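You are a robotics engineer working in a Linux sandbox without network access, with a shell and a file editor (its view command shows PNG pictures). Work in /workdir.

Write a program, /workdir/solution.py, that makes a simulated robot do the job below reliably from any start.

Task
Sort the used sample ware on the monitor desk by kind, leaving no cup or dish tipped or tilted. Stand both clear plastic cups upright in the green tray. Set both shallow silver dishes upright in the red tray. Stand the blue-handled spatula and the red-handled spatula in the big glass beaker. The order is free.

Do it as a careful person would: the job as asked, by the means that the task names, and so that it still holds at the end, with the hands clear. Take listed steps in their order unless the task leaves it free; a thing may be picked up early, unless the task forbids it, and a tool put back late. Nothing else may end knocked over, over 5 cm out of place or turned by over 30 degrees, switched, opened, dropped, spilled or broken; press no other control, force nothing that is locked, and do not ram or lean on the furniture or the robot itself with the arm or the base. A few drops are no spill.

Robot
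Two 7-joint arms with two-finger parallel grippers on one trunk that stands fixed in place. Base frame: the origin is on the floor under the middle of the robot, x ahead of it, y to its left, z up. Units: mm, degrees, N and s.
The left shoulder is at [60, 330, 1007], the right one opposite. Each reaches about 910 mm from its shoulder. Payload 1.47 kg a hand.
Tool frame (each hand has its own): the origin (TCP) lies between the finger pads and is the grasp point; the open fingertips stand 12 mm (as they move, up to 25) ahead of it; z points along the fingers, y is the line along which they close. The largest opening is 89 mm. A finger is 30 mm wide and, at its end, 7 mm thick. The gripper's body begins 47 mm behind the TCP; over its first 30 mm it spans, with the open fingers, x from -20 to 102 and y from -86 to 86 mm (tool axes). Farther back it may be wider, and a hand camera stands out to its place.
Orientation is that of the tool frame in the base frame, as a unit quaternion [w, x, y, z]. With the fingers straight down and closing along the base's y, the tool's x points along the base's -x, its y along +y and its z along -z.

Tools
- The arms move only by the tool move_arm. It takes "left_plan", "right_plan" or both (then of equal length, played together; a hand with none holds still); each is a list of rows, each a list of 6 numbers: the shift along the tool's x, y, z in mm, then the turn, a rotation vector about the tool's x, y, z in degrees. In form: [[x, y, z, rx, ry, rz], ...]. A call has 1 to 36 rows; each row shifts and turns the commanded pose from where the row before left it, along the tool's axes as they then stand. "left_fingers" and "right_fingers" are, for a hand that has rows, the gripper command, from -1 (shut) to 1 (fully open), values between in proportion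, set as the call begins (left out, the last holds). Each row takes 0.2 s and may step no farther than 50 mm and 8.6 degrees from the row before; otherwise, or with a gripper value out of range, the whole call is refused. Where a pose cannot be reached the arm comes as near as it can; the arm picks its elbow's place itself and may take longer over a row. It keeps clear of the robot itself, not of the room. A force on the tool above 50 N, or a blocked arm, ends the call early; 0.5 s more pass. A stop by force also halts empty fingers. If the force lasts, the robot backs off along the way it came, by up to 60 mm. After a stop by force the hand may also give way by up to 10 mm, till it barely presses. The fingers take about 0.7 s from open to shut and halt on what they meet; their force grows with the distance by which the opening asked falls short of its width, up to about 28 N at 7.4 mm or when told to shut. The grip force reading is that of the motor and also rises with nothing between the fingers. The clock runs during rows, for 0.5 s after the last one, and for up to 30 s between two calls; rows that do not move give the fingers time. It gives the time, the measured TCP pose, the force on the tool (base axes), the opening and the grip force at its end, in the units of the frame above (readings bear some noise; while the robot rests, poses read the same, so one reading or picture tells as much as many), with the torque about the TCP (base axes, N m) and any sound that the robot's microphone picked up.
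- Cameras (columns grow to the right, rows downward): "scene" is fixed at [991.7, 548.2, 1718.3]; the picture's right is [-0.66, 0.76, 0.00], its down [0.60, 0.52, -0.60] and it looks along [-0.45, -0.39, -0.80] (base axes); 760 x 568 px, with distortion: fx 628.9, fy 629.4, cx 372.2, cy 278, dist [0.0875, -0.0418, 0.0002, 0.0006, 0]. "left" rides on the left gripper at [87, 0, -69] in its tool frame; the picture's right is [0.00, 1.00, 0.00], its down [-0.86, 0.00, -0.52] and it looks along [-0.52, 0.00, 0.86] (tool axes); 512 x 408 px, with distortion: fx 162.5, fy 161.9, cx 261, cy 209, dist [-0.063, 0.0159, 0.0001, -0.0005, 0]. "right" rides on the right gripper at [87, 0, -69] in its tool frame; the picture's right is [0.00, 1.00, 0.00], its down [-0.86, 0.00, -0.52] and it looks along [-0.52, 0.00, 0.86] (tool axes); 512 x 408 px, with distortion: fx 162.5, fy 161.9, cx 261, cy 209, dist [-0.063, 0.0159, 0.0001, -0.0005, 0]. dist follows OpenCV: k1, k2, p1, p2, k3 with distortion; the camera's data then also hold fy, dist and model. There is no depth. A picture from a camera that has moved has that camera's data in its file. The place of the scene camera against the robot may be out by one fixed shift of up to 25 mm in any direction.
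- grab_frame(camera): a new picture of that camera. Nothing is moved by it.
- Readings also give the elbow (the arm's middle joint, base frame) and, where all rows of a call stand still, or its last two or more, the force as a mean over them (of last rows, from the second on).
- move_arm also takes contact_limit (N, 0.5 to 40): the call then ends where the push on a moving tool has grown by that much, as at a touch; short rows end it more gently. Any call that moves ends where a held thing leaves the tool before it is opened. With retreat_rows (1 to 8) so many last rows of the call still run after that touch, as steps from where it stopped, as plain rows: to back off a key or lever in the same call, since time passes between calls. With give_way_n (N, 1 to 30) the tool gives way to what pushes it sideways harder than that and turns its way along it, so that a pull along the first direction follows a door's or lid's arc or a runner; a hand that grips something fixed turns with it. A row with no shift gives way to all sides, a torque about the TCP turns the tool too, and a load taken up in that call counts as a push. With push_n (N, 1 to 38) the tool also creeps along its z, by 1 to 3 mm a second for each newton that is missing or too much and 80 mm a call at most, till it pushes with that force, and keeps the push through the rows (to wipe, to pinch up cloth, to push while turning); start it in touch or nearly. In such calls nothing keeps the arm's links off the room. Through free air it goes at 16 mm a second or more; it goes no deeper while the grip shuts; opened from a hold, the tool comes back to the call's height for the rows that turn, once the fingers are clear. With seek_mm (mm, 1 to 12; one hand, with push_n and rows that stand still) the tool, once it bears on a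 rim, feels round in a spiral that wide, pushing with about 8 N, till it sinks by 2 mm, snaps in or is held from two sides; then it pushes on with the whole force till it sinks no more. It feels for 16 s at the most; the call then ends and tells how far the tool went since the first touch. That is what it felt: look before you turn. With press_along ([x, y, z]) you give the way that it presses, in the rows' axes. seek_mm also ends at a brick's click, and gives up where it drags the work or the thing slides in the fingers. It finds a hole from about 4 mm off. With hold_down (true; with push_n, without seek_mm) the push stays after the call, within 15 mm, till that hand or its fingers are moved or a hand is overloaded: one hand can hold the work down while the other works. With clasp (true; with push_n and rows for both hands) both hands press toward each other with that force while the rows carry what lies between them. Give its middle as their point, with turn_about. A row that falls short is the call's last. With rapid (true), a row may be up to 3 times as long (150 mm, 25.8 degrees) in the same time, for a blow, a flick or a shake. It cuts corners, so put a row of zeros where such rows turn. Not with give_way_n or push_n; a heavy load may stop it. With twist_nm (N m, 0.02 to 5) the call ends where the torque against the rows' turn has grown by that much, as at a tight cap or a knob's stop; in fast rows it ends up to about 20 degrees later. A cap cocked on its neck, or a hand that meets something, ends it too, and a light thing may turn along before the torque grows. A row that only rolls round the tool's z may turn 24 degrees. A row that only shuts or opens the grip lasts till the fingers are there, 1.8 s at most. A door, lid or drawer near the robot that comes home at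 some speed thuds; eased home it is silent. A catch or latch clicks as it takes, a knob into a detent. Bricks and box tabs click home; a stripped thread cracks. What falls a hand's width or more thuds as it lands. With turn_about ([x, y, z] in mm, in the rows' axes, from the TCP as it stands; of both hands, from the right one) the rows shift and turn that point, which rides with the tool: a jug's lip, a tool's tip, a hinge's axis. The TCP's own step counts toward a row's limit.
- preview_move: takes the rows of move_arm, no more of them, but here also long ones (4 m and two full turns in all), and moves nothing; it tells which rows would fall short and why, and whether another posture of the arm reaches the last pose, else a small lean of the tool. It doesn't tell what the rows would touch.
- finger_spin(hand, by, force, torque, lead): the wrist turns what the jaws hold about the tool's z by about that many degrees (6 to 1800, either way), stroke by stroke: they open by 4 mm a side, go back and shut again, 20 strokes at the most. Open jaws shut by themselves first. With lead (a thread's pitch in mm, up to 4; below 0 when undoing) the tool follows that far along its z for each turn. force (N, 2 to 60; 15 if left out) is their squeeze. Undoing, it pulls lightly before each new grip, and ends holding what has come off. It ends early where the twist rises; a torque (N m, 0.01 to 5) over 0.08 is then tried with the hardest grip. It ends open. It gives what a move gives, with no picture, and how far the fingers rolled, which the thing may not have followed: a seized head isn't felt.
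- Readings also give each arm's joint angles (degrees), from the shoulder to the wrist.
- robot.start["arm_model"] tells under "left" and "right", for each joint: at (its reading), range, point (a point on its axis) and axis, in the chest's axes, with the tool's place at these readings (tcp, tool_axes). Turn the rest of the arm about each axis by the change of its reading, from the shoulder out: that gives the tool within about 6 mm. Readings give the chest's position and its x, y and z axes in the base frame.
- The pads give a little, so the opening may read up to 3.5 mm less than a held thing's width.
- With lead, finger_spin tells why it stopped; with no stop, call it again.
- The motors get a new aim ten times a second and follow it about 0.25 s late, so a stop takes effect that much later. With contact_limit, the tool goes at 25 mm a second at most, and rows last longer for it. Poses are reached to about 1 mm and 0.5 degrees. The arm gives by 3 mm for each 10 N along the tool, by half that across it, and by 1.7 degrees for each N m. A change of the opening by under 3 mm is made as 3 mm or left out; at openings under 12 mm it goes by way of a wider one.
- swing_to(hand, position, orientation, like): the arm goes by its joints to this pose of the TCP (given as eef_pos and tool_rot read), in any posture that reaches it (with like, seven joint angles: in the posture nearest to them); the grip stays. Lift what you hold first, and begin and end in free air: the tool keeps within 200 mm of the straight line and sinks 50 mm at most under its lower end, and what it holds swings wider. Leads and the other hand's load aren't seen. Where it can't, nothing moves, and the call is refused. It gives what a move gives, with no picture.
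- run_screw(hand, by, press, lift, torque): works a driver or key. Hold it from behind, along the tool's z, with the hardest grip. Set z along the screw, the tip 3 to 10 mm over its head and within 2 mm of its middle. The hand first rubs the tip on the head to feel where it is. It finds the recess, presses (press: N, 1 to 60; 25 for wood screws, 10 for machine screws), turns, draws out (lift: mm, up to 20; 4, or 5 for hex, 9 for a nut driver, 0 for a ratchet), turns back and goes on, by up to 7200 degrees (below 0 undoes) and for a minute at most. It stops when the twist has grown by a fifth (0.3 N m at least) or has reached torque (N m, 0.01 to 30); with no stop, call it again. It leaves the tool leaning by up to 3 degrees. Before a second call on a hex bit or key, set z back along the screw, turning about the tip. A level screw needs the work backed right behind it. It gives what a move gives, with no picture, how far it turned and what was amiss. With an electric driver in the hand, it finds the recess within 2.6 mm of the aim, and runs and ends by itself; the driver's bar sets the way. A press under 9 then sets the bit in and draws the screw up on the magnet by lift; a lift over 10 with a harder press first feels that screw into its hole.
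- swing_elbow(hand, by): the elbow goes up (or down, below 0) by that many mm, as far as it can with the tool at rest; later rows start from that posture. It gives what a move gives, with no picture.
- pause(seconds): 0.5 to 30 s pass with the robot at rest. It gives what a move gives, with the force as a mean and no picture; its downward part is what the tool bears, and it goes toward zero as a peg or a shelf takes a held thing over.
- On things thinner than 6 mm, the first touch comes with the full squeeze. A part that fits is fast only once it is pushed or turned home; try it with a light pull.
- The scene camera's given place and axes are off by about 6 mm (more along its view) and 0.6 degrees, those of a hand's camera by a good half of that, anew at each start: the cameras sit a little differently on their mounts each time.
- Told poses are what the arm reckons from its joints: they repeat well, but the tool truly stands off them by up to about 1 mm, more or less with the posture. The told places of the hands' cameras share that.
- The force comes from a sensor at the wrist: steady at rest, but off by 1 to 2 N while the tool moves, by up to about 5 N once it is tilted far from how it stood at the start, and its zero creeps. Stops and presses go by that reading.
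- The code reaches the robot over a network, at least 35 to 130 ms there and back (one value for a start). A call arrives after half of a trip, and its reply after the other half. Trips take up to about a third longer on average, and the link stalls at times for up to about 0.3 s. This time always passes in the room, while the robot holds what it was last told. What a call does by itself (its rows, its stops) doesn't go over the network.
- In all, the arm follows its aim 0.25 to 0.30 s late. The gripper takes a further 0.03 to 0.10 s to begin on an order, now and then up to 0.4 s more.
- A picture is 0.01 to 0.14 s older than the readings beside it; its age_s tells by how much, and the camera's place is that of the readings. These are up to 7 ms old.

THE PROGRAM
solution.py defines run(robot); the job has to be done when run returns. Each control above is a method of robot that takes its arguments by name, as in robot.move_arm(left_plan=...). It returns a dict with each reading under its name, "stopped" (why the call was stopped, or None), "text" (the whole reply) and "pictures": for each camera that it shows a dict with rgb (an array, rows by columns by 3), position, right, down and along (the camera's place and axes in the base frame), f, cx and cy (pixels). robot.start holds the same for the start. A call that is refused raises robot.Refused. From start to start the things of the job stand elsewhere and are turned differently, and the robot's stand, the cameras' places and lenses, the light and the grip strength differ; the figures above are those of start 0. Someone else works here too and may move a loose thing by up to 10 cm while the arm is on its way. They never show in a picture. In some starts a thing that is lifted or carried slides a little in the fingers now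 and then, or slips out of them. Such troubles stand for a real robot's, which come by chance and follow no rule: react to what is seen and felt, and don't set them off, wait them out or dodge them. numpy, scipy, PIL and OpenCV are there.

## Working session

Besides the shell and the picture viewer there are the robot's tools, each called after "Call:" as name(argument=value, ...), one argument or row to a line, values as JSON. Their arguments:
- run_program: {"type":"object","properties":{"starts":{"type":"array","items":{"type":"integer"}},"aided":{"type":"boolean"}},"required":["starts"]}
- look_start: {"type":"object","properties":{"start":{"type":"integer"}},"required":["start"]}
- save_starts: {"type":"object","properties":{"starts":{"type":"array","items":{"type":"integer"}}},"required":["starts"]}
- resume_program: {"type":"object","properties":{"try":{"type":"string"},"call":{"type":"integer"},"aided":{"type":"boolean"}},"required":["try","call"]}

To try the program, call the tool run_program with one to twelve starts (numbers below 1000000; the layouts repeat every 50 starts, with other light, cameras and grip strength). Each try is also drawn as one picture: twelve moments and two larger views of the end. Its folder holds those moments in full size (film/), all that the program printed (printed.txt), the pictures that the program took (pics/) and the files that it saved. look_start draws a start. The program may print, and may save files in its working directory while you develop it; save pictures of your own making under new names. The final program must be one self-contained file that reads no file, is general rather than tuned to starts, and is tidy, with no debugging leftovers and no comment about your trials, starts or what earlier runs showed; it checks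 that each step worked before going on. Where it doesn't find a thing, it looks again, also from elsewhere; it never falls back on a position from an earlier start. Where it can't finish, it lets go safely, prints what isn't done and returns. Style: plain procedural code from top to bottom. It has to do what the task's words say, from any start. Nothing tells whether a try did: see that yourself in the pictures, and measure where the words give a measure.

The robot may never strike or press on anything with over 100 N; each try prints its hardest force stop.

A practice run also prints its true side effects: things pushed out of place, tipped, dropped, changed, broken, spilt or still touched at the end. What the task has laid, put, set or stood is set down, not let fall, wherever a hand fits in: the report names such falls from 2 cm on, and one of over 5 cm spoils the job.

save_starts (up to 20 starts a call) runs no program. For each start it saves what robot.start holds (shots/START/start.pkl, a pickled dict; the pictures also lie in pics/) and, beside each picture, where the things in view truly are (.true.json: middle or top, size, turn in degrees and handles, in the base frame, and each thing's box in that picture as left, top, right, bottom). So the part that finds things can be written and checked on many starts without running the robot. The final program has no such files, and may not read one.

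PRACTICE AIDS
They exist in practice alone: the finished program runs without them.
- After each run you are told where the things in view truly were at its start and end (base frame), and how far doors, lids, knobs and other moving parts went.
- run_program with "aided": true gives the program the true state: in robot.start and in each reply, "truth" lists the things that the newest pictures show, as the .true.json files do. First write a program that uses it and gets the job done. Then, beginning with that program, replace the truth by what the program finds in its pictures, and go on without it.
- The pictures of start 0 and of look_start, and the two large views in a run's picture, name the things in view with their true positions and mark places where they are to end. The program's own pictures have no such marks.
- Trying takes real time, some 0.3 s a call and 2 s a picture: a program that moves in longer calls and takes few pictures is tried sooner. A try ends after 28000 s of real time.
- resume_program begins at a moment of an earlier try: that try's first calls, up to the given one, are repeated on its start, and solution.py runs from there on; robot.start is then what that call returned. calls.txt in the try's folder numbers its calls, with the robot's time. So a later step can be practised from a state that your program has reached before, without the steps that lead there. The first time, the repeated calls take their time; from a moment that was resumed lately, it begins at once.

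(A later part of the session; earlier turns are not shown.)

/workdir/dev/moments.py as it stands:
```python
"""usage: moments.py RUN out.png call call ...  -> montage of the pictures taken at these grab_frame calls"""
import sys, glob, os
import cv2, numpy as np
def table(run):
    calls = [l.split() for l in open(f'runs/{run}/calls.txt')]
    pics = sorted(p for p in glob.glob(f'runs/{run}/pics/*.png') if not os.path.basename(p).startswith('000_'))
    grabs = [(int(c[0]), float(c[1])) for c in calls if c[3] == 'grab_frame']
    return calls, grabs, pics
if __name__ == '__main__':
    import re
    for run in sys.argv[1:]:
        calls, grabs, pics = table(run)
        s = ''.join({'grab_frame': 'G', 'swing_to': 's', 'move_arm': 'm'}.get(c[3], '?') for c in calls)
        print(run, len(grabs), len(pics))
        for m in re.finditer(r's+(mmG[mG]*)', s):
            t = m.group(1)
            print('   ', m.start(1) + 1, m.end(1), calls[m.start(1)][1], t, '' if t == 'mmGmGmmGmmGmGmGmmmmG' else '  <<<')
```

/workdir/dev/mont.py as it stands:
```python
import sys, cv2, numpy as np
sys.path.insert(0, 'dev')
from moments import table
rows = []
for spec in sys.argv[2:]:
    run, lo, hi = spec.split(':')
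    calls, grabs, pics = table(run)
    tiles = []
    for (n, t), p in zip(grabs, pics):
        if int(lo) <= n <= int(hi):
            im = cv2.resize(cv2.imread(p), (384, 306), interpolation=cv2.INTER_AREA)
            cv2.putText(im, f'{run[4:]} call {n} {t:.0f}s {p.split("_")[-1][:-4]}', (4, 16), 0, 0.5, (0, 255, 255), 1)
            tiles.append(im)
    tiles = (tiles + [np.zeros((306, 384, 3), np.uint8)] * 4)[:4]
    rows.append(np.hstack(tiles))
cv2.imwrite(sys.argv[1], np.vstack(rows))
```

```bash
cd /workdir && sed -n 1,560p solution.py
```

```text
"""Sort the sample ware: cups into the green tray, dishes into the red tray, spatulas into the beaker.

Things are found by matching their outlines and colours to the hand cameras' pictures. Every grasp,
carry and set-down is chosen against a model of the desk, and looked at again before and after.
Units are mm and degrees. A pose is a 4 x 4 matrix; most functions take whole arrays of them.
"""
from types import SimpleNamespace

import cv2
import numpy as np
from numpy.linalg import inv, norm
from scipy.spatial.distance import cdist
from scipy.spatial.transform import Rotation

X, Y, Z = np.eye(3)
DOWN = np.diag([1.0, -1.0, -1.0, 1.0])
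SIDE = {"left": 1, "right": -1}
DESK = 785.0
DESK_EDGE = 441.0

# Round things are stacks of cones along their z axis: (from z, to z, radius there, radius there).
CONES = {
    "short cup": [(0, 72, 19.2, 24)],
    "tall cup": [(0, 85, 16, 20)],
    "dish": [(0, 15, 39, 44)],
    "beaker": [(0, 92, 31.5, 36)],
    "spatula": [(0, 28, 6.5, 6.5), (28, 85, 1.6, 1.6), (85, 150, 6.6, 6.6)],
}
# How much each cone's edges count in a picture: near and far half of its top, of its foot, its flanks.
EDGES = {
    "short cup": [(0.5, 1, 0.8, 0, 1)],
    "tall cup": [(0.5, 1, 0.8, 0, 1)],
    "dish": [(1, 1, 0, 0.7, 0)],
    "beaker": [(0.5, 1, 0.8, 0, 1)],
    "spatula": [(0, 0, 0, 0, 0.4), (0, 0, 0, 0, 0.5), (0.4, 0.4, 0.4, 0.4, 1)],
}
TRAY_HALF = np.array([98.5, 68.5])
TRAY_HEIGHT = 22.0
FLOOR = {"tray": 3.0, "beaker": 6.0}

# Name, kind, colour and where it belongs.
THINGS = [
    ("green tray", "tray", "green", None),
    ("red tray", "tray", "red", None),
    ("beaker", "beaker", None, None),
    ("tall cup", "tall cup", None, "green tray"),
    ("short cup", "short cup", None, "green tray"),
    ("first dish", "dish", None, "red tray"),
    ("second dish", "dish", None, "red tray"),
    ("red spatula", "spatula", "red", "beaker"),
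    ("blue spatula", "spatula", "blue", "beaker"),
]

# Finger gaps: to come in with, to ask for, the least and most that mean "held", and to let go with.
GAPS = {
    "short cup": (78, 40, 41, 52, 68),
    "tall cup": (70, 32, 33, 44, 60),
    "dish": (22, 0, 1.8, 11, 15),
    "spatula": (36, 0, 8, 19, 30),
}

# A held thing may have slid between the fingers: how much earlier and later than reckoned it may touch down.
TOUCH_RANGE = {"short cup": (42, 28), "tall cup": (42, 28), "dish": (7, 6), "spatula": (13, 8)}

# Boxes round the furniture (low corner, high corner), before the room's shift against the robot.
FURNITURE = [
    [[820, -15, 885], [1100, 785, 1400]],      # monitor
    [[835, -400, 700], [1100, 800, 825]],      # its foot and the cables
    [[555, -1000, 700], [1100, -482, 920]],    # base of the melt flow tester
    [[660, -1000, 700], [1100, -580, 1500]],   # its tower
    [[145, -270, 0], [258, 175, 1030]],        # top of the chair's back
    [[145, -290, 0], [310, 195, 900]],         # its lower part
    [[150, 590, 0], [345, 1100, 1055]],        # second chair
]

# The chair's back stands close to the shoulders. Its rim is a tube through these points, and an upper
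# arm is a chain of spheres (toward the other arm, toward the elbow). Their radii add up to RIM_DISTANCE.
CHAIR_RIM = [(241, -251, 940), (214, -231, 998), (181, -159, 1010), (163, -60, 1010),
             (166, 41, 1010), (187, 116, 998), (212, 140, 940)]
UPPER_ARM = np.array([(0, 0), (45, 0), (88, 0), (86, 55), (82, 110), (40, 110), (0, 110), (0, 180), (0, 250)])
RIM_DISTANCE = 74.0
# The first joint is kept turned inward this far, which keeps the shoulder's housing off the chair.
LEAST_INWARD = 22.0

# Edges of the furniture by which that shift is found: desk, monitor foot, screen and tester.
LANDMARKS = [
    [(441, -500, 785), (441, 50, 785)], [(441, 50, 785), (441, 600, 785)],
    [(849, 290, 792), (849, 480, 792)], [(852, 270, 790), (920, 270, 790)], [(852, 500, 790), (920, 500, 790)],
    [(600, -491, 797), (780, -491, 797)],
]

# Lead of a colour over the other two at which a pixel begins to count, and counts fully.
COLOURS = {"red": (0.10, 0.25), "green": (0.04, 0.10), "blue": (0.08, 0.20)}
BODY_ROW = 318

# Scores: below GONE a thing is not there, above SEEN it is, above SURE no better place is sought.
# FAINT will do after a second survey. One view alone has to score MOVED to show a thing at a new place.
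GONE, FAINT, SEEN, SURE = 0.2, 0.27, 0.36, 0.5
MOVED = {"tray": 0.42, "spatula": 0.42, "beaker": 0.38, "dish": 0.45, "tall cup": 0.5, "short cup": 0.5}
WORK_AREA = np.array([[435, -560, 0], [850, 740, 0]])

# Where the left hand looks from (x, y, z, heading, tilt), mirrored for the right; then where it looks again.
VIEWPOINTS = [
    [(470, 440, 1020, 0, 25), (600, 330, 1000, 80, 0), (560, 170, 1000, -70, 10), (480, 40, 1020, -20, 25)],
    [(520, 480, 1000, 30, 10), (600, 300, 990, -20, 10), (500, 200, 990, 20, 0), (600, 20, 1000, -50, 10)],
]

# Grasps across a lying thing: turn from its axis, slant, cost. Turned by 180, the camera sees its lower end.
LYING_GRASPS = [(180, 30, 0), (180, 45, 0.3), (180, 15, 0.6), (180, 0, 1.5), (180, -20, 2),
                (0, -20, 12), (0, 0, 12.5), (0, 20, 13)]

HOVER = 110.0
CARRY_HEIGHTS = (48.0, 70.0, 120.0, 170.0)
# Sideways bows of a route: how far, and how late along it.
BOWS = [(0, 1)] + [(side * far, late) for side in (1, -1) for far, late in ((60, 1), (130, 1), (90, 0.6), (90, 2.5))]
OVER_BEAKER = 115.0
SPATULA_LEANS = (5.0, 12.0, 19.0)
MOST_TRIES = 8


# ---------------------------------------------------------------- poses and the arms' joints

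def shift(offset):
    """Poses that move by the given offsets."""
    offset = np.asarray(offset, float)
    pose = np.tile(np.eye(4), offset.shape[:-1] + (1, 1))
    pose[..., :3, 3] = offset
    return pose


def turn(axis, degrees):
    """Poses that turn about an axis through the origin."""
    vector = np.asarray(degrees, float)[..., None] * axis
    pose = shift(np.zeros_like(vector))
    matrix = Rotation.from_rotvec(vector.reshape(-1, 3), degrees=True).as_matrix()
    pose[..., :3, :3] = matrix.reshape(vector.shape + (3,))
    return pose


def along(axis, distances):
    """Poses that move along an axis."""
    return shift(np.asarray(distances, float)[..., None] * axis)


def carried(pose, points):
    """Where the poses put the points."""
    return points @ np.swapaxes(pose[..., :3, :3], -1, -2) + pose[..., None, :3, 3]


def lean_of(pose):
    """Angle between a pose's z axis and the vertical."""
    return np.degrees(np.arccos(np.clip(pose[..., 2, 2], -1, 1)))


def grid(xs, ys, zs):
    """All points with these coordinates."""
    return np.stack(np.meshgrid(xs, ys, zs, indexing="ij"), -1).reshape(-1, 3).astype(float)


def line_points(ends):
    """Points and directions along straight lines, given by their two ends."""
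    ends = np.array(ends, float)
    share = (np.arange(8)[:, None] + 0.5) / 8
    points = ends[:, :1] + share * (ends[:, 1:] - ends[:, :1])
    return points.reshape(-1, 3), np.repeat(ends[:, 1] - ends[:, 0], 8, 0)


def best_apart(points, merit, spacing, count):
    """Indices of the few points of highest positive merit that keep a spacing from each other."""
    chosen = []
    while len(chosen) < count and merit.max() > 0:
        chosen.append(merit.argmax())
        merit = np.where(norm(points - points[chosen[-1]], axis=1) < spacing, 0, merit)
    return chosen


def facing_down(position, heading, tilt):
    """Tool pose with the fingers down; camera and tilt point toward the heading."""
    return shift(position) @ turn(Z, heading) @ turn(Y, -tilt) @ DOWN


def read_arm(start, hand):
    """The arm's joint axes and tool in the base frame, at the joint angles `at`."""
    model = {key: np.array(value, float) for key, value in start["arm_model"][hand].items()}
    chest = np.array(start["chest position"], float)
    tool = shift(chest + model["tcp"])
    tool[:3, :3] = model["tool_axes"].T
    return SimpleNamespace(side=SIDE[hand], at=model["at"], limits=model["range"].T, tool=tool,
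                           points=chest + model["point"],
                           axes=model["axis"] / norm(model["axis"], axis=1, keepdims=True))


def forward(arm, joints):
    """Tool poses for rows of joint angles, with a point on and the direction of each joint's axis."""
    chain = shift(np.zeros((len(joints), 3)))
    points, axes = [], []
    for point, axis, angle in zip(arm.points, arm.axes, (joints - arm.at).T):
        points.append(chain[:, :3, :3] @ point + chain[:, :3, 3])
        axes.append(chain[:, :3, :3] @ axis)
        chain = chain @ (shift(point) @ turn(axis, angle) @ shift(-point))
    return chain @ arm.tool, np.stack(points, 1), np.stack(axes, 1)


def solve(arm, tools, joints, rounds, elbow_pull=0.0):
    """Joint angles for the tool poses by least motion from `joints`, and the miss that is left."""
    for _ in range(rounds):
        now, points, axes = forward(arm, joints)
        miss = np.c_[(tools - now)[:, :3, 3] / 300,
                     np.cross(now[:, :3, :3], tools[:, :3, :3], axis=1).sum(2) / 2]
        effect = np.concatenate([np.cross(axes, now[:, None, :3, 3] - points) / 300, axes], 2)
        inward = np.maximum(joints[:, 2:3], LEAST_INWARD - joints[:, :1])
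        pull = elbow_pull * np.radians(inward) * (np.arange(7) == 0)
        wanted = miss[..., None] - effect.transpose(0, 2, 1) @ pull[..., None]
        weights = np.linalg.solve(effect.transpose(0, 2, 1) @ effect + 1e-3 * np.eye(6), wanted)
        step = pull + (effect @ weights)[..., 0]
        step /= np.maximum(1, np.abs(step).max(1, keepdims=True) / 0.4)
        joints = np.clip(joints + np.degrees(step), *arm.limits)
    return joints, norm((tools - now)[:, :3] * [300, 300, 300, 1], axis=(1, 2))


def posture(arm, tools):
    """Elbow-up joint angles for the tool poses."""
    reach = tools[:, :3, 3] - arm.points[0]
    bearing = np.degrees(np.arctan2(reach[:, 1], reach[:, 0]))
    heading = np.degrees(np.arctan2(tools[:, 1, 0], tools[:, 0, 0]))
    joints = np.tile([0.0, 0, 0, 100, 0, 80, 0], (len(tools), 1))
    joints[:, 0] = np.maximum(-arm.side * bearing, LEAST_INWARD)
    joints[:, 2] = -arm.side * bearing - joints[:, 0]
    joints[:, 6] = arm.side * ((heading - bearing + 180) % 360 - 180)
    return solve(arm, tools, solve(arm, tools, joints, 16, 0.6)[0], 4)[0]


# ---------------------------------------------------------------- matching models to pictures

def pixels(view, points):
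    """Picture columns and rows of points, and the points in the camera's frame."""
    seen = (points - view.camera[:3, 3]).astype(np.float32) @ view.camera[:3, :3].astype(np.float32)
    depth = np.maximum(seen[..., 2], 1)
    x, y = seen[..., 0] / depth, seen[..., 1] / depth
    square = np.minimum(x * x + y * y, 9)
    bend = 1 + square * (view.k1 + square * view.k2)
    return x * bend * view.fx + view.cx, y * bend * view.fy + view.cy, seen


def edge_field(rgb):
    """Edges as doubled directions, scaled so that faint ones count nearly as much as strong ones."""
    grey = np.log(cv2.GaussianBlur(rgb @ np.float32([0.3, 0.5, 0.2]), (0, 0), 0.8) + 25)
    tint = np.log(cv2.GaussianBlur(rgb, (0, 0), 1.2) + 25)
    field, energy = 0, 0
    for layer in (grey, 0.6 * (tint[..., 0] - tint[..., 1]), 0.4 * (tint[..., 2] - tint[..., 1])):
        slope = cv2.Scharr(layer, cv2.CV_32F, 1, 0) + 1j * cv2.Scharr(layer, cv2.CV_32F, 0, 1)
        field, energy = field + slope * slope, energy + np.abs(slope) ** 2
    grain = np.median(energy[grey > np.percentile(grey, 65)])
    field = field / (0.5 * energy + cv2.GaussianBlur(energy, (0, 0), 2.0) + 5 * grain + 1e-3)
    return np.dstack([field.real, field.imag]).astype(np.float32)


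def colour_maps(rgb):
    """How surely each pixel is red, green or blue. The gripper's grey body gives the white point."""
    white = np.median(rgb[355:400, 200:320], axis=(0, 1)) + 5
    balanced = cv2.GaussianBlur(rgb, (0, 0), 0.8) * (white.mean() / white)
    maps = {}
    for i, (name, (low, high)) in enumerate(COLOURS.items()):
        lead = (balanced[..., i] - np.delete(balanced, i, 2).max(2)) / (balanced.max(2) + 25)
        maps[name] = np.clip((lead - low) / (high - low), 0, 1).astype(np.float32)
    return maps


def blot_out(view, points):
    """Mark the part of the picture that these points span as hidden."""
    columns, rows, _ = pixels(view, points)
    hull = cv2.convexHull(np.c_[columns, rows].clip(-2000, 2000).round().astype(np.int32))
    cv2.fillConvexPoly(view.open, hull, 0)
    cv2.polylines(view.open, [hull], True, 0, 5)


def take_view(cell, hand):
    """A picture from the hand's camera, prepared for matching."""
    picture = cell.robot.grab_frame(camera=hand)["pictures"][hand]
    rgb = picture["rgb"].astype(np.float32)
    told = shift(picture["position"])
    told[:3, :3] = np.transpose([picture["right"], picture["down"], picture["along"]])
    view = SimpleNamespace(hand=hand, told=told, camera=told @ cell.mounts[hand], colours=colour_maps(rgb),
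                           fx=float(picture["f"]), fy=float(picture["fy"]), cx=float(picture["cx"]),
                           cy=float(picture["cy"]), k1=float(picture["dist"][0]), k2=float(picture["dist"][1]))
    view.open = 1 - cv2.erode(np.float32(rgb.min(2) > 243), np.ones((7, 7)))
    view.open[:2] = view.open[BODY_ROW:] = view.open[:, :2] = view.open[:, -2:] = 0
    spheres = hand_spheres(cell.reading[hand + "_finger_gap"])
    for x, y, z, radius in spheres[spheres[:, 3] < 10]:
        corners = [x, y, z] + radius * grid([-1, 1], [-1, 1], [-1, 1])
        blot_out(view, carried(tool_pose(cell, hand), np.r_[corners, corners + [0, np.sign(y) * 4, -14]]))
    fine = edge_field(rgb)
    view.edges = {"fine": fine, "coarse": 1.6 * cv2.GaussianBlur(fine, (0, 0), 1.8)}
    return view


def outline(kind, eyes):
    """Points, directions and weights of the edges that a thing shows to eyes given in its frame."""
    if kind == "room":
        return *line_points(LANDMARKS), np.ones((len(eyes), 8 * len(LANDMARKS)))
    if kind == "tray":
        corners = np.array([[1, 1], [1, -1], [-1, -1], [-1, 1], [1, 1]]) * TRAY_HALF
        points, directions = line_points([[(*a, z), (*b, z)] for z in (TRAY_HEIGHT, 1)
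                                          for a, b in zip(corners, corners[1:])])
        outward = np.cross(Z, directions)
        facing = eyes @ outward.T > (points * outward).sum(1)
        return points, directions, np.where(points[:, 2] > 1, np.where(facing, 0.3, 1), facing)
    parts = []
    bearing, off_axis = np.arctan2(eyes[:, 1:2], eyes[:, :1]), norm(eyes[:, :2] + 1e-6, axis=1)[:, None]
    for (z0, z1, r0, r1), (top_near, top_far, foot_near, foot_far, flank) in zip(CONES[kind], EDGES[kind]):
        slope = (r1 - r0) / (z1 - z0)
        front = np.arccos(np.clip((r0 + slope * (eyes[:, 2:] - z0)) / off_axis, -1, 1))
        ring = np.linspace(-np.pi, np.pi, 2 * int(3 + r1 / 3), endpoint=False)
        for z, radius, near, far in ((z1, r1, top_near, top_far), (z0, r0, foot_near, foot_far)):
            if near + far > 0:
                x, y = np.cos(bearing + ring), np.sin(bearing + ring)
                parts.append((radius * x, radius * y, z, -y, x, 0, np.where(np.abs(ring) < front, near, far)))
        if flank > 0:
            share = np.tile(np.arange(0.5, 7) / 7, 2)
            angle = bearing + front * np.repeat([1, -1], 7)
            x, y, radius = np.cos(angle), np.sin(angle), r0 + share * (r1 - r0)
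            parts.append((radius * x, radius * y, z0 + share * (z1 - z0), slope * x, slope * y, 1,
                          flank * np.sin(front)))
    if kind == "spatula":
        across, x, y = np.linspace(-5, 5, 5), -np.sin(bearing), np.cos(bearing)
        parts += [(across * x, across * y, z, x, y, 0, 0.6) for z in CONES[kind][0][:2]]
    table = np.concatenate([np.stack(np.broadcast_arrays(*part), -1) for part in parts], 1)
    return table[..., :3], table[..., 3:6], table[..., 6]


def paint_points(kind):
    """Points that bear a thing's colour, and points just beside it that do not."""
    if kind == "tray":
        rim = line_points([[(-90, y, 20), (90, y, 20)] for y in (-62, 62)]
                          + [[(x, -60, 20), (x, 60, 20)] for x in (-92, 92)])[0]
        return rim, rim * [1.4, 1.6, 0]
    handle = grid([0], [0], np.linspace(90, 145, 6))
    return handle, np.r_[handle[1::2] + 17 * Y, handle[1::2] - 17 * Y, [[0, 0, 72], [0, 0, 165]]]


def lookup(image, columns, rows):
    """Values of an image between its pixels; zero outside it."""
    return cv2.remap(image, columns, rows, cv2.INTER_LINEAR)


def evidence(view, thing, poses, level):
    """For each pose: how well the visible part of the thing fits the picture, and its share."""
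    eyes = ((view.camera[:3, 3] - poses[:, None, :3, 3]) @ poses[:, :3, :3])[:, 0]
    points, directions, weights = outline(thing.kind, eyes)
    columns, rows, seen = pixels(view, carried(poses, points))
    along_edge = directions @ (np.swapaxes(poses[:, :3, :3], 1, 2) @ view.camera[:3, :3])
    slant = along_edge[..., :2] * seen[..., 2:] - seen[..., :2] * along_edge[..., 2:]
    x, y, field = slant[..., 0], slant[..., 1], lookup(view.edges[level], columns, rows)
    agreement = (field[..., 0] * (y * y - x * x) - field[..., 1] * 2 * x * y) / (x * x + y * y + 1e-6)
    visible = weights * lookup(view.open, columns, rows)
    fit = (agreement * visible).sum(1) / (visible.sum(1) + 1e-6)
    share = visible.sum(1) / weights.sum(1)
    if thing.colour:
        means = []
        unhidden = view.open * (1 - view.colours["red" if thing.colour == "blue" else "blue"])
        for points, mask in zip(paint_points(thing.kind), (unhidden, view.open)):
            columns, rows, _ = pixels(view, carried(poses, points))
            visible = lookup(mask, columns, rows)
            painted = lookup(view.colours[thing.colour], columns, rows) * visible
            means.append(painted.sum(1) / (visible.sum(1) + 0.5))
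            share = np.minimum(share, 1.5 * visible.mean(1))
        fit = 0.7 * fit + 0.7 * (means[0] - means[1]) - 0.27
    return fit, share


def middle(thing, poses):
    """Where the middle of the thing, or of a spatula's handle, lies in these poses."""
    height = np.mean(CONES[thing.kind][-1][:2]) if thing.kind in CONES else 0
    return poses[..., :3, 3] + poses[..., :3, 2] * height


def score(views, thing, poses, level="fine"):
    """How well each pose fits the views together. Near views count most; unseen poses score nothing."""
    total, weight = np.zeros(len(poses)), np.full(len(poses), 0.12)
    centres = middle(thing, poses)
    for view in views:
        seen = (centres - view.camera[:3, 3]) @ view.camera[:3, :3]
        reach = norm(seen, axis=1)
        within = np.flatnonzero((reach < 650) & (seen[:, 2] > 0.25 * reach) | (thing.kind == "room"))
        for first in range(0, len(within), 4000):
            some = within[first:first + 4000]
            fit, share = evidence(view, thing, poses[some], level)
            trust = share ** 2 * (1 if thing.kind == "room" else np.minimum(1, (330 / reach[some]) ** 2))
            total[some] += trust * fit
            weight[some] += trust
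    return total / weight


def polish(rate, pose, pivot, freedoms, sizes, reluctance=0.0):
    """Climb to the best-rated pose near this one, by shifts (X, Y, Z) and turns about the pivot frame."""
    steps = np.stack(np.meshgrid(*[[0, -1, 1]] * len(freedoms)), -1).reshape(-1, len(freedoms))
    best = np.zeros(len(freedoms))
    for size in sizes:
        for _ in range(3):
            amounts = best + size * steps
            change = amounts @ freedoms
            poses = pivot @ shift(change[:, :3]) @ turn(change[:, 3:], 1.0) @ inv(pivot) @ pose
            ratings = rate(poses)
            choice = np.argmax(ratings - reluctance * norm(amounts, axis=1))
            best = amounts[choice]
            if choice == 0:
                break
    return poses[choice], ratings[choice]


def refit(views, thing, pose, sizes=(2, 1, 0.4), level="fine"):
    """Polish the pose of a thing that rests on the desk, in a tray or in the beaker."""
    freedoms = np.eye(6)[[0, 1, 5] if thing.kind == "tray" or lean_of(pose) > 5 else [0, 1]]
    return polish(lambda poses: score(views, thing, poses, level), pose, shift(middle(thing, pose)),
                  freedoms * [1, 1, 1, 1, 1, 0.7], sizes, 0.002)


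def home_in(views, thing, pose, level):
    """Refit from a rough pose, down to the given level of detail."""
    pose, rating = refit(views, thing, pose, (3, 1.5), "coarse")
    return refit(views, thing, pose) if level == "fine" else (pose, rating)


def confirm(views, thing):
    """Refit the thing where it was last seen. One that lies is also tried end for end."""
    centre = shift(middle(thing, thing.pose))
    poses = centre @ turn(Z, [0, 180] if lean_of(thing.pose) > 60 else [0]) @ inv(centre) @ thing.pose
    return max((refit(views, thing, pose) for pose in poses), key=lambda match: match[1])


def settle(views, thing):
    """The thing's pose with height and tilt set free, if that fits clearly better: it may lie on something."""
    pose, pivot = thing.pose, thing.pose @ along(Z, np.mean(CONES[thing.kind][-1][:2]))
    for level, sizes in (("coarse", (6, 3)), ("fine", (2, 1, 0.5))):
        pose, rating = polish(lambda poses: score(views, thing, poses, level), pose, pivot,
                              np.eye(6)[:5], sizes, 0.002)
    lowest = carried(pose, skin_points(thing.kind))[:, 2].min()
    clearly_better = rating > max(SEEN, score(views, thing, thing.pose[None])[0] + 0.12)
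    return pose if clearly_better and DESK - 5 < lowest < DESK + 25 else thing.pose


def over_tray(tray, points, margin=0.0):
    """Which points lie over the tray, or within a margin round it."""
    return (np.abs(carried(inv(tray.pose), points)[:, :2]) < TRAY_HALF + margin).all(1)


def stances(thing):
    """The ways in which a thing may rest over the origin. A cup whose stance is known keeps it."""
    if thing.kind == "tray":
        return [turn(Z, np.arange(0, 180, 10))]
    if thing.kind == "spatula":
        return [turn(Z, np.arange(0, 360, 10)) @ along(Z, 6) @ turn(Y, 90) @ along(Z, -117)]
    _, height, r0, r1 = CONES[thing.kind][0]
    tipped = along(Z, (r0 + r1) / 2) @ turn(Y, 90 - np.degrees((r1 - r0) / height)) @ along(Z, -height / 2)
    ways = [np.eye(4)[None]] + [turn(Z, np.arange(0, 360, 10)) @ tipped] * ("cup" in thing.kind)
    return ways if thing.pose is None else [ways[-1 if lean_of(thing.pose) > 60 else 0]]


def resting_spots(cell, views, thing, low, high):
    """Points of the desk and of the trays' floors, within a rectangle, at which the thing might rest."""
    nearest = min(view.camera[2, 3] for view in views) - DESK
    step = np.clip(max(nearest / 45, (high - low)[1] / 250), 3.5, 6) * (2 if thing.kind == "tray" else 1)
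    spots = grid(np.arange(low[0], high[0], step), np.arange(low[1], high[1], step), [DESK])
    spots = spots[off_furniture(cell, spots) > 0]
    for other in cell.things:
        if thing.kind == "tray" or other is thing or other.pose is None:
            continue
        if other.kind == "tray" and other.colour == thing.colour:
            spots = spots[~over_tray(other, spots, 12)]
        elif other.kind == "tray":
            spots[over_tray(other, spots), 2] += FLOOR["tray"]
        elif not thing.colour and not other.colour:
            spots = spots[norm((spots - middle(other, other.pose))[:, :2], axis=1) > 15 + CONES[other.kind][0][2]]
    if thing.colour is None or len(spots) == 0:
        return spots
    probes = spots[:, None] + 6 * Z + grid([-1, 0, 1], [-1, 0, 1], [0]) * (55 if thing.kind == "tray" else 2)
    painted = sum(lookup(view.colours[thing.colour], *pixels(view, probes)[:2]).mean(1) for view in views)
    return spots[painted > 0.2]


def candidates(cell, views, thing, low, high):
    """Arrays of poses in which the thing might be: leaning in the beaker, or resting within a rectangle."""
    spots = resting_spots(cell, views, thing, low, high)
    arrays = [shift(spots)[:, None] @ stance for stance in stances(thing)]
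    if thing.kind == "spatula" and thing.home.pose is not None:
        feet = grid(np.arange(-31, 30, 8), np.arange(-24, 25, 8), [7])
        feet = feet[norm(feet, axis=1) < 34]
        hinges = np.cross(Z, 26 * X - feet)
        spans = norm(hinges, axis=1)
        on_rim = shift(feet) @ turn(hinges, np.degrees(np.arctan2(spans, 85)) / spans)
        arrays.insert(0, thing.home.pose @ turn(Z, np.arange(0, 360, 6))[:, None] @ on_rim)
    return [poses.reshape(-1, 4, 4) for poses in arrays]


def search(cell, views, thing, low, high, level="fine"):
    """The best pose of the thing within a rectangle of the desk, and its score."""
    found = [(None, 0.0)]
    for poses in candidates(cell, views, thing, low, high):
        if len(poses) == 0 or found[0][1] > SURE:
            continue
        ratings = score(views, thing, poses, "coarse")
        places = np.c_[middle(thing, poses), 25 * poses[:, :3, 2]]
        found += [home_in(views, thing, poses[i], level)
                  for i in best_apart(places, ratings - 0.5 * ratings.max(), 15, 5)]
        found.sort(key=lambda match: -match[1])
    return found[0]


def calibrate(cell, views):
    """Correct each camera's place on its hand, and the things' poses, till the views agree."""
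    known = [thing for thing in cell.things if thing.pose is not None]
    for level, size in (("coarse", 2), ("coarse", 1), ("fine", 1), ("fine", 0.5), ("fine", 0.5)):
        for hand in SIDE:
            own = [view for view in views if view.hand == hand]

            def rate(mounts):
                return sum((score([view], thing, view.camera @ inv(view.told @ mounts) @ thing.pose, level)
                            for view in own for thing in known), np.zeros(len(mounts)))

            cell.mounts[hand] = polish(rate, cell.mounts[hand], np.eye(4), np.eye(6)[:3], (size, size / 2))[0]
            for view in own:
                view.camera = view.told @ cell.mounts[hand]
        for thing in known:
            thing.pose = refit(views, thing, thing.pose, (size, size / 2), level)[0]


def find_room(cell, views):
    """Find how the desk and its furniture are shifted against the robot."""
    room = SimpleNamespace(kind="room", colour=None)
    poses = shift(grid(np.arange(-120, 121, 4), np.arange(-200, 201, 4), [0]))
    cell.room = poses[score(views, room, poses, "coarse").argmax(), :3, 3]


def tell_cups_apart(cell, views, level):
    """Exchange the two cups if they fit each other's places better than their own."""
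    cups = [thing for thing in cell.things if "cup" in thing.kind]
    kept, exchanged = ([(None, 0.0) if place.pose is None else home_in(views, cup, place.pose, level)
                        for cup, place in zip(cups, places)] for places in (cups, cups[::-1]))
    if exchanged[0][1] + exchanged[1][1] > kept[0][1] + kept[1][1] + 0.05:
        for cup, (pose, _) in zip(cups, exchanged):
            cup.pose = pose


def find_things(cell, views, level, least):
    """Confirm each thing where it was last seen, or else search the whole desk for it."""
    for thing in cell.things:
        if thing.pose is not None:
            pose, rating = confirm(views, thing)
            if rating < SURE:
                centre = middle(thing, pose)
                pose, rating = max((pose, rating), search(cell, views, thing, centre - 40, centre + 40),
                                   key=lambda match: match[1])
            thing.pose = pose if rating > (least if thing.in_doubt else FAINT) else None
    for thing in cell.things:
        if thing.pose is None:
            pose, rating = search(cell, views, thing, cell.room + WORK_AREA[0], cell.room + WORK_AREA[1], level)
            thing.pose = pose if rating > least else None
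    tell_cups_apart(cell, views, level)
    for thing in cell.things:
        if thing.pose is not None and thing.home is not None and level == "fine":
```

```bash
cd /workdir && python3 dev/moments.py 024_start{42,43,44,45,46,48,49} | grep -v "mmGmGmmGmmGmGmGmmmmG $"; python3 dev/moments.py 024_start47; awk '{c=$4; if ($4=="grab_frame") c="G"; if($4=="swing_to") c="s"; if($4=="move_arm") c="m"; printf "%s", c; if (NR%10==0) printf " "} END {print ""}' runs/024_start47/calls.txt; cat dev/src/hooks.py; cat dev/build.sh; cat dev/brief.sh
```

```text
024_start42 90 90
    94 106 211.3 mmGmGmmGmmmmG   <<<
    137 145 303.2 mmGmGmmGm   <<<
    175 197 382.9 mmGmGmmGmmGmGGmGmGmmmmG   <<<
024_start43 86 86
    94 99 217.6 mmGmGm   <<<
    102 105 250.5 mmGm   <<<
024_start44 61 61
024_start45 90 90
    73 87 169.2 mmGmGmmGmmGmmmG   <<<
    119 124 261.4 mmGmGm   <<<
024_start46 74 74
    49 54 115.6 mmGmGm   <<<
024_start48 68 68
024_start49 75 75
    95 100 227.2 mmGmGm   <<<
    102 105 259.0 mmGm   <<<
024_start47 69 69
    29 48 74.3 mmGmGmmGmmGmGmGmmmmG 
    50 66 123.8 mmGmGmmGmmGmGmmmG   <<<
    95 114 222.6 mmGmGmmGmmGmGmGmmmmG 
    116 135 278.4 mmGmGmmGmmGmGmGmmmmG 
    137 156 334.5 mmGmGmmGmmGmGmGmmmmG 
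    161 180 396.2 mmGmGmmGmmGmGmGmmmmG 
ssssGssGsG sGssssGssG sGsGssssmm GmGmmGmmGm GmGmmmmGsm mGmGmmGmmG mGmmmGsGss GssGsGsGss ssGssGssGs GsGsmmGmGm mGmmGmGmGm mmmGsmmGmG mmGmmGmGmG mmmmGsmmGm GmmGmmGmGm GmmmmGssss mmGmGmmGmm GmGmGmmmmG sssGsGssGs GsGssssGss GssGsGsGss 

# ======== development hooks ========
import builtins as _b, pickle as _pk, time as _time, types as _ty, traceback as _tb, sys as _sys
_log=open('log.txt','w');_depth=[0]
np.set_printoptions(suppress=True,precision=1,linewidth=220)
def LOG(*a): _b.print(' '*_depth[0]+' '.join(str(x) for x in a),file=_log,flush=True)
_SH={'sample cup':'cup','tall sample cup':'tall','mixing beaker':'beaker','weighing dish':'dish','lab spatula':'spat','passed tray':'green','rejected tray':'red'}
class _Rob:
    def __init__(s,r): s.r=r;s.start=r.start;s.Refused=r.Refused;s.last_truth=r.start.get('truth',[]);s.pics=[];s.n=0;s.known=[];s.rep=r.start;s.tr()
    def tr(s):
        out=[]
        for t in s.last_truth:
            if t['name'] in _SH and 'centre' in t and 'size' in t:
                k=(_SH[t['name']],*t['centre'],t['yaw'],t['tilt'])
                if not any(k[0]==o[0] and max(abs(a-b) for a,b in zip(k[1:4],o[1:4]))<1.5 and abs(k[5]-o[5])<1.5 for o in s.known): out.append('%s(%d,%d,%d y%d t%d)'%k);s.known.append(k)
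        return ' '.join(out)
    def __getattr__(s,name):
        def call(**kw):
            s.n+=1
            try: rep=getattr(s.r,name)(**kw)
            except s.Refused as e: LOG('#%d'%s.n,name,'REFUSED',str(e)[:150]);raise
            if 'truth' in rep: s.last_truth=rep['truth']
            if name=='grab_frame':
                c=kw['camera'];s.pics.append(dict(cam=c,n=s.n,pic=rep['pictures'][c],truth=rep.get('truth'),rep={k:v for k,v in s.rep.items() if k not in('truth','pictures','text','arm_model')},tag=_TAG[0]));LOG('#%d'%s.n,'pic',len(s.pics)-1,c,s.tr())
            else:
                s.rep=rep;h=kw.get('hand') or ('left' if 'left_plan' in kw else 'right')
                snd=[l[:90] for l in rep['text'].split('\n') if 'sound' in l or 'heard' in l or 'short' in l]
                LOG('#%d'%s.n,'t%.0f'%rep['time_s'],name[:4],h[0],np.round(rep[h+'_eef_pos']).astype(int).tolist(),np.round(rep[h+'_joint angles']).astype(int).tolist() if name=='swing_to' or len(kw.get(h+'_plan',[]))>10 else '','gap',rep[h+'_finger_gap'],('STOP '+rep['stopped'][15:][:70]+' F%s'%rep[h+'_contact_force']) if rep['stopped'] else '',*snd,s.tr())
            return rep
        return call
_TAG=[''];_CUR=[None]
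def _wrap(name,show):
    f=globals()[name]
    def g(*a,**k):
        nm=' '.join(x.name if hasattr(x,'name') else x.thing.name if hasattr(x,'thing') else str(x) for x in a if hasattr(x,'name') or hasattr(x,'thing') or isinstance(x,(str,bool)));t0=_time.process_time()
        if not name.startswith('plan'): LOG('>',name,nm);_TAG[0]=name+' '+nm
        if name=='take': _CUR[0]=a[1].thing
        _depth[0]+=1
        try: r=f(*a,**k)
        finally: _depth[0]-=1
        o=show(r,*a)
        if o is not None: LOG('<',name,nm,o,'(%.0fs)'%(_time.process_time()-t0))
        return r
    globals()[name]=g
_wrap('plan_pick',lambda r,c,t,h:'None' if r is None else f'{r.hand} cost {r.cost:.1f} z {(t.pose@r.grasp)[:3,2]*100} x {(t.pose@r.grasp)[:3,0]*100}')
_wrap('take',lambda r,*a:r);_wrap('put',lambda r,c,p:f'home={is_home(p.thing)} doubt={p.thing.in_doubt}');_wrap('carry',lambda r,*a:'None' if r is None else r[:3,3]);_wrap('set_down',lambda r,*a:r)
_wrap('survey',lambda r,c,*a:' '.join(f'{t.name}:{None if t.pose is None else _note(c,t,t.views)}' for t in c.things)+f' room {c.room}')
def _note(c,t,views):
    p=middle(t,t.pose);s=f'({p[0]:.0f},{p[1]:.0f},{p[2]:.0f} l{lean_of(t.pose):.0f}) r{score(views,t,t.pose[None])[0]:.2f}'
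    L=poses_from_truth(_M,c.robot.last_truth)[0].get(t.name if t.kind=='tray' else t.kind,[])
    if L: s+=' e%.0f'%min(norm(middle(t,q)-p) for q in L)
    return s
_track=track
def track(cell,view,t):
    p,n,d=t.pose,len(t.views),t.in_doubt;_track(cell,view,t);a=apart(p,t.pose)
    if t.in_doubt or d or a>4 or (t is _CUR[0] and t.views and t.views[-1] is view): LOG('   ~',t.name,'DOUBT' if t.in_doubt else '','MOVED %.0f'%a if a>4 else '',_note(cell,t,[view]))
_th=track_held
def track_held(view,t,tool):
    g=t.grasp;_th(view,t,tool)
    if g is not t.grasp: LOG('   ~ SLID',t.name,'%.0f'%apart(g,t.grasp),'lean %.0f'%lean_of(t.pose))
_M=_ty.SimpleNamespace(**globals())
_run=run
def run(robot):
    r=_Rob(robot)
    try: _run(r)
    except Exception: LOG(_tb.format_exc());raise
    finally:
        LOG('cpu %.0f'%_time.process_time());_pk.dump(dict(pics=r.pics,start={k:v for k,v in r.start.items() if k!='pictures'}),open('pics.pkl','wb'))
#!/bin/bash
# build.sh truth|dev|final
cd /workdir/dev/src
PT=$(sed -n '/^def poses_from_truth/,$p' ../layouts.py)
case $1 in
 truth) (cat p1_head.py p3_plan.py truthlook.py p4_act.py; echo "$PT"; cat hooks.py) > /workdir/solution.py;;
 dev) (cat p1_head.py p2_vision.py p3_plan.py p4_act.py; echo "$PT"; cat hooks.py) > /workdir/solution.py;;
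 final) cat p1_head.py p2_vision.py p3_plan.py p4_act.py > /workdir/solution.py;;
esac
python -m py_compile /workdir/solution.py && wc -l /workdir/solution.py; rm -rf /workdir/__pycache__
#!/bin/bash
# brief.sh RUN : unusual events of each start
for d in /workdir/runs/$1_start*; do echo "== $(basename $d) surveys $(grep -c '> survey' $d/log.txt) $(tail -1 $d/log.txt | cut -c1-60)"
grep -h "SLID\|left the tool\|take.* False\|set_down.* False\|< carry.*\(None\|False\)\|REFUSED\|heard\|home=False\|Error\|STOP.*\(blocked\|above\|limit\)" $d/log.txt | grep -v "plan_pick\|< survey" | cut -c1-150 | head -${2:-12}; done
```

View /workdir/runs/024_start47/film.png

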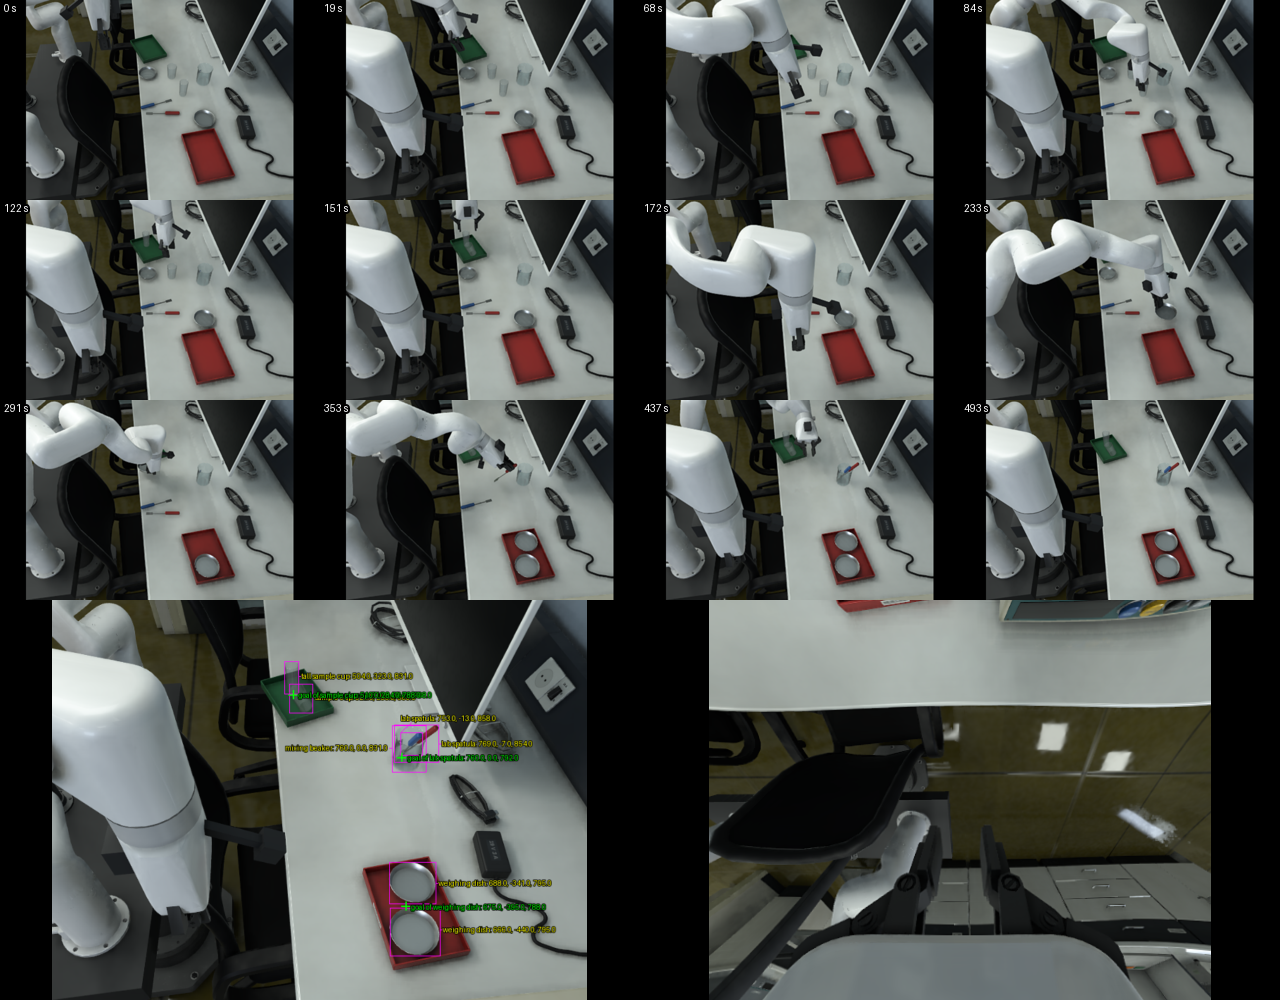

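```bash
cd /workdir && cp solution.py dev/solution_022_final.py && python3 dev/mont.py /tmp/m3.png 024_start47:57:66 024_start47:67:76 024_start47:184:191
```

```text
(no output)
```

View /tmp/m3.png

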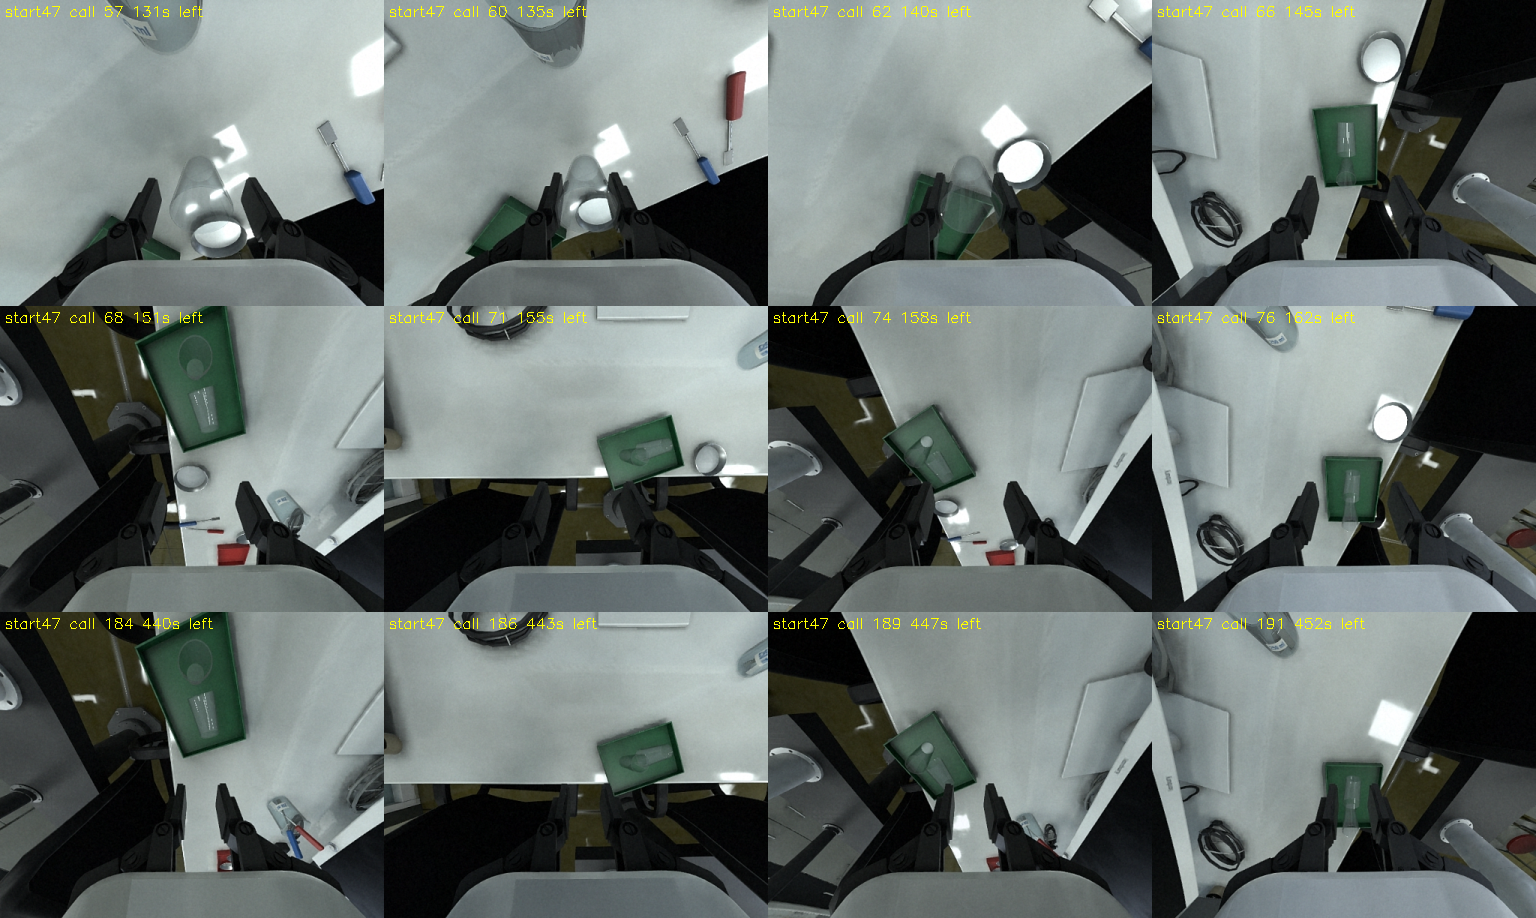

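```bash
cd /workdir && ls dev dev/src && wc -l dev/*.py && sed -n 1,80p dev/layouts.py | cut -c1-220
```

```text
dev:
base.py
brief.sh
build.sh
calib.pkl
cam.py
exp_grasp.py
exp_head.py
fitdims.py
furn.py
layouts.py
m0.png
m1.png
moments.py
mont.py
plantest.py
solution_022_final.py
src
src_011
src_015
src_019
src_022
vis0.py
vt.py
z.png

dev/src:
hooks.py
p1_head.py
p2_vision.py
p3_plan.py
p4_act.py
truthlook.py
   53 dev/base.py
   35 dev/cam.py
  112 dev/exp_grasp.py
   30 dev/exp_head.py
   23 dev/fitdims.py
   24 dev/furn.py
   25 dev/layouts.py
   17 dev/moments.py
   16 dev/mont.py
   55 dev/plantest.py
 1170 dev/solution_022_final.py
   76 dev/vis0.py
   34 dev/vt.py
 1670 total
import sys,pickle,json,numpy as np
sys.path.insert(0,'/workdir/dev')
from cam import truth
def layout(s):
    T=truth(s)
    try:
        for p in pickle.load(open(f'/workdir/runs/005_start{s}/pics.pkl','rb')): T+= [t for t in p['truth'] if 'size' in t]
    except FileNotFoundError: pass
    return T
def poses_from_truth(m,T):
    "name -> list of poses"
    out={};room=None
    for t in T:
        if 'size' not in t: continue
        c=np.array(t.get('centre',t.get('top')),float);n=t['name']
        if n=='computer monitor': room=np.r_[c[:2]-[935,385],0];continue
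        k={'sample cup':'short cup','tall sample cup':'tall cup','mixing beaker':'beaker','weighing dish':'dish','lab spatula':'spatula','passed tray':'green tray','rejected tray':'red tray'}.get(n)
        if not k: continue
        if 'tray' in k: P=m.shift([c[0],c[1],785])@m.turn(m.Z,t['yaw'])
        else:
            h=m.CONES[k][-1][1]
            if k=='spatula': P=m.shift(c)@m.turn(m.Z,t['yaw']+180)@m.turn(m.Y,90-min(t['tilt'],180-t['tilt']))@m.along(m.Z,-75)
            else: P=m.shift(c)@m.turn(m.Z,t['yaw'] if t['tilt']>3 else 0)@m.turn(m.Y,t['tilt'])@m.along(m.Z,-h/2-0.4)
        if not any(np.linalg.norm(P[:3,3]-Q[:3,3])<4 for Q in out.get(k,[])): out.setdefault(k,[]).append(P)
    return out,room
```

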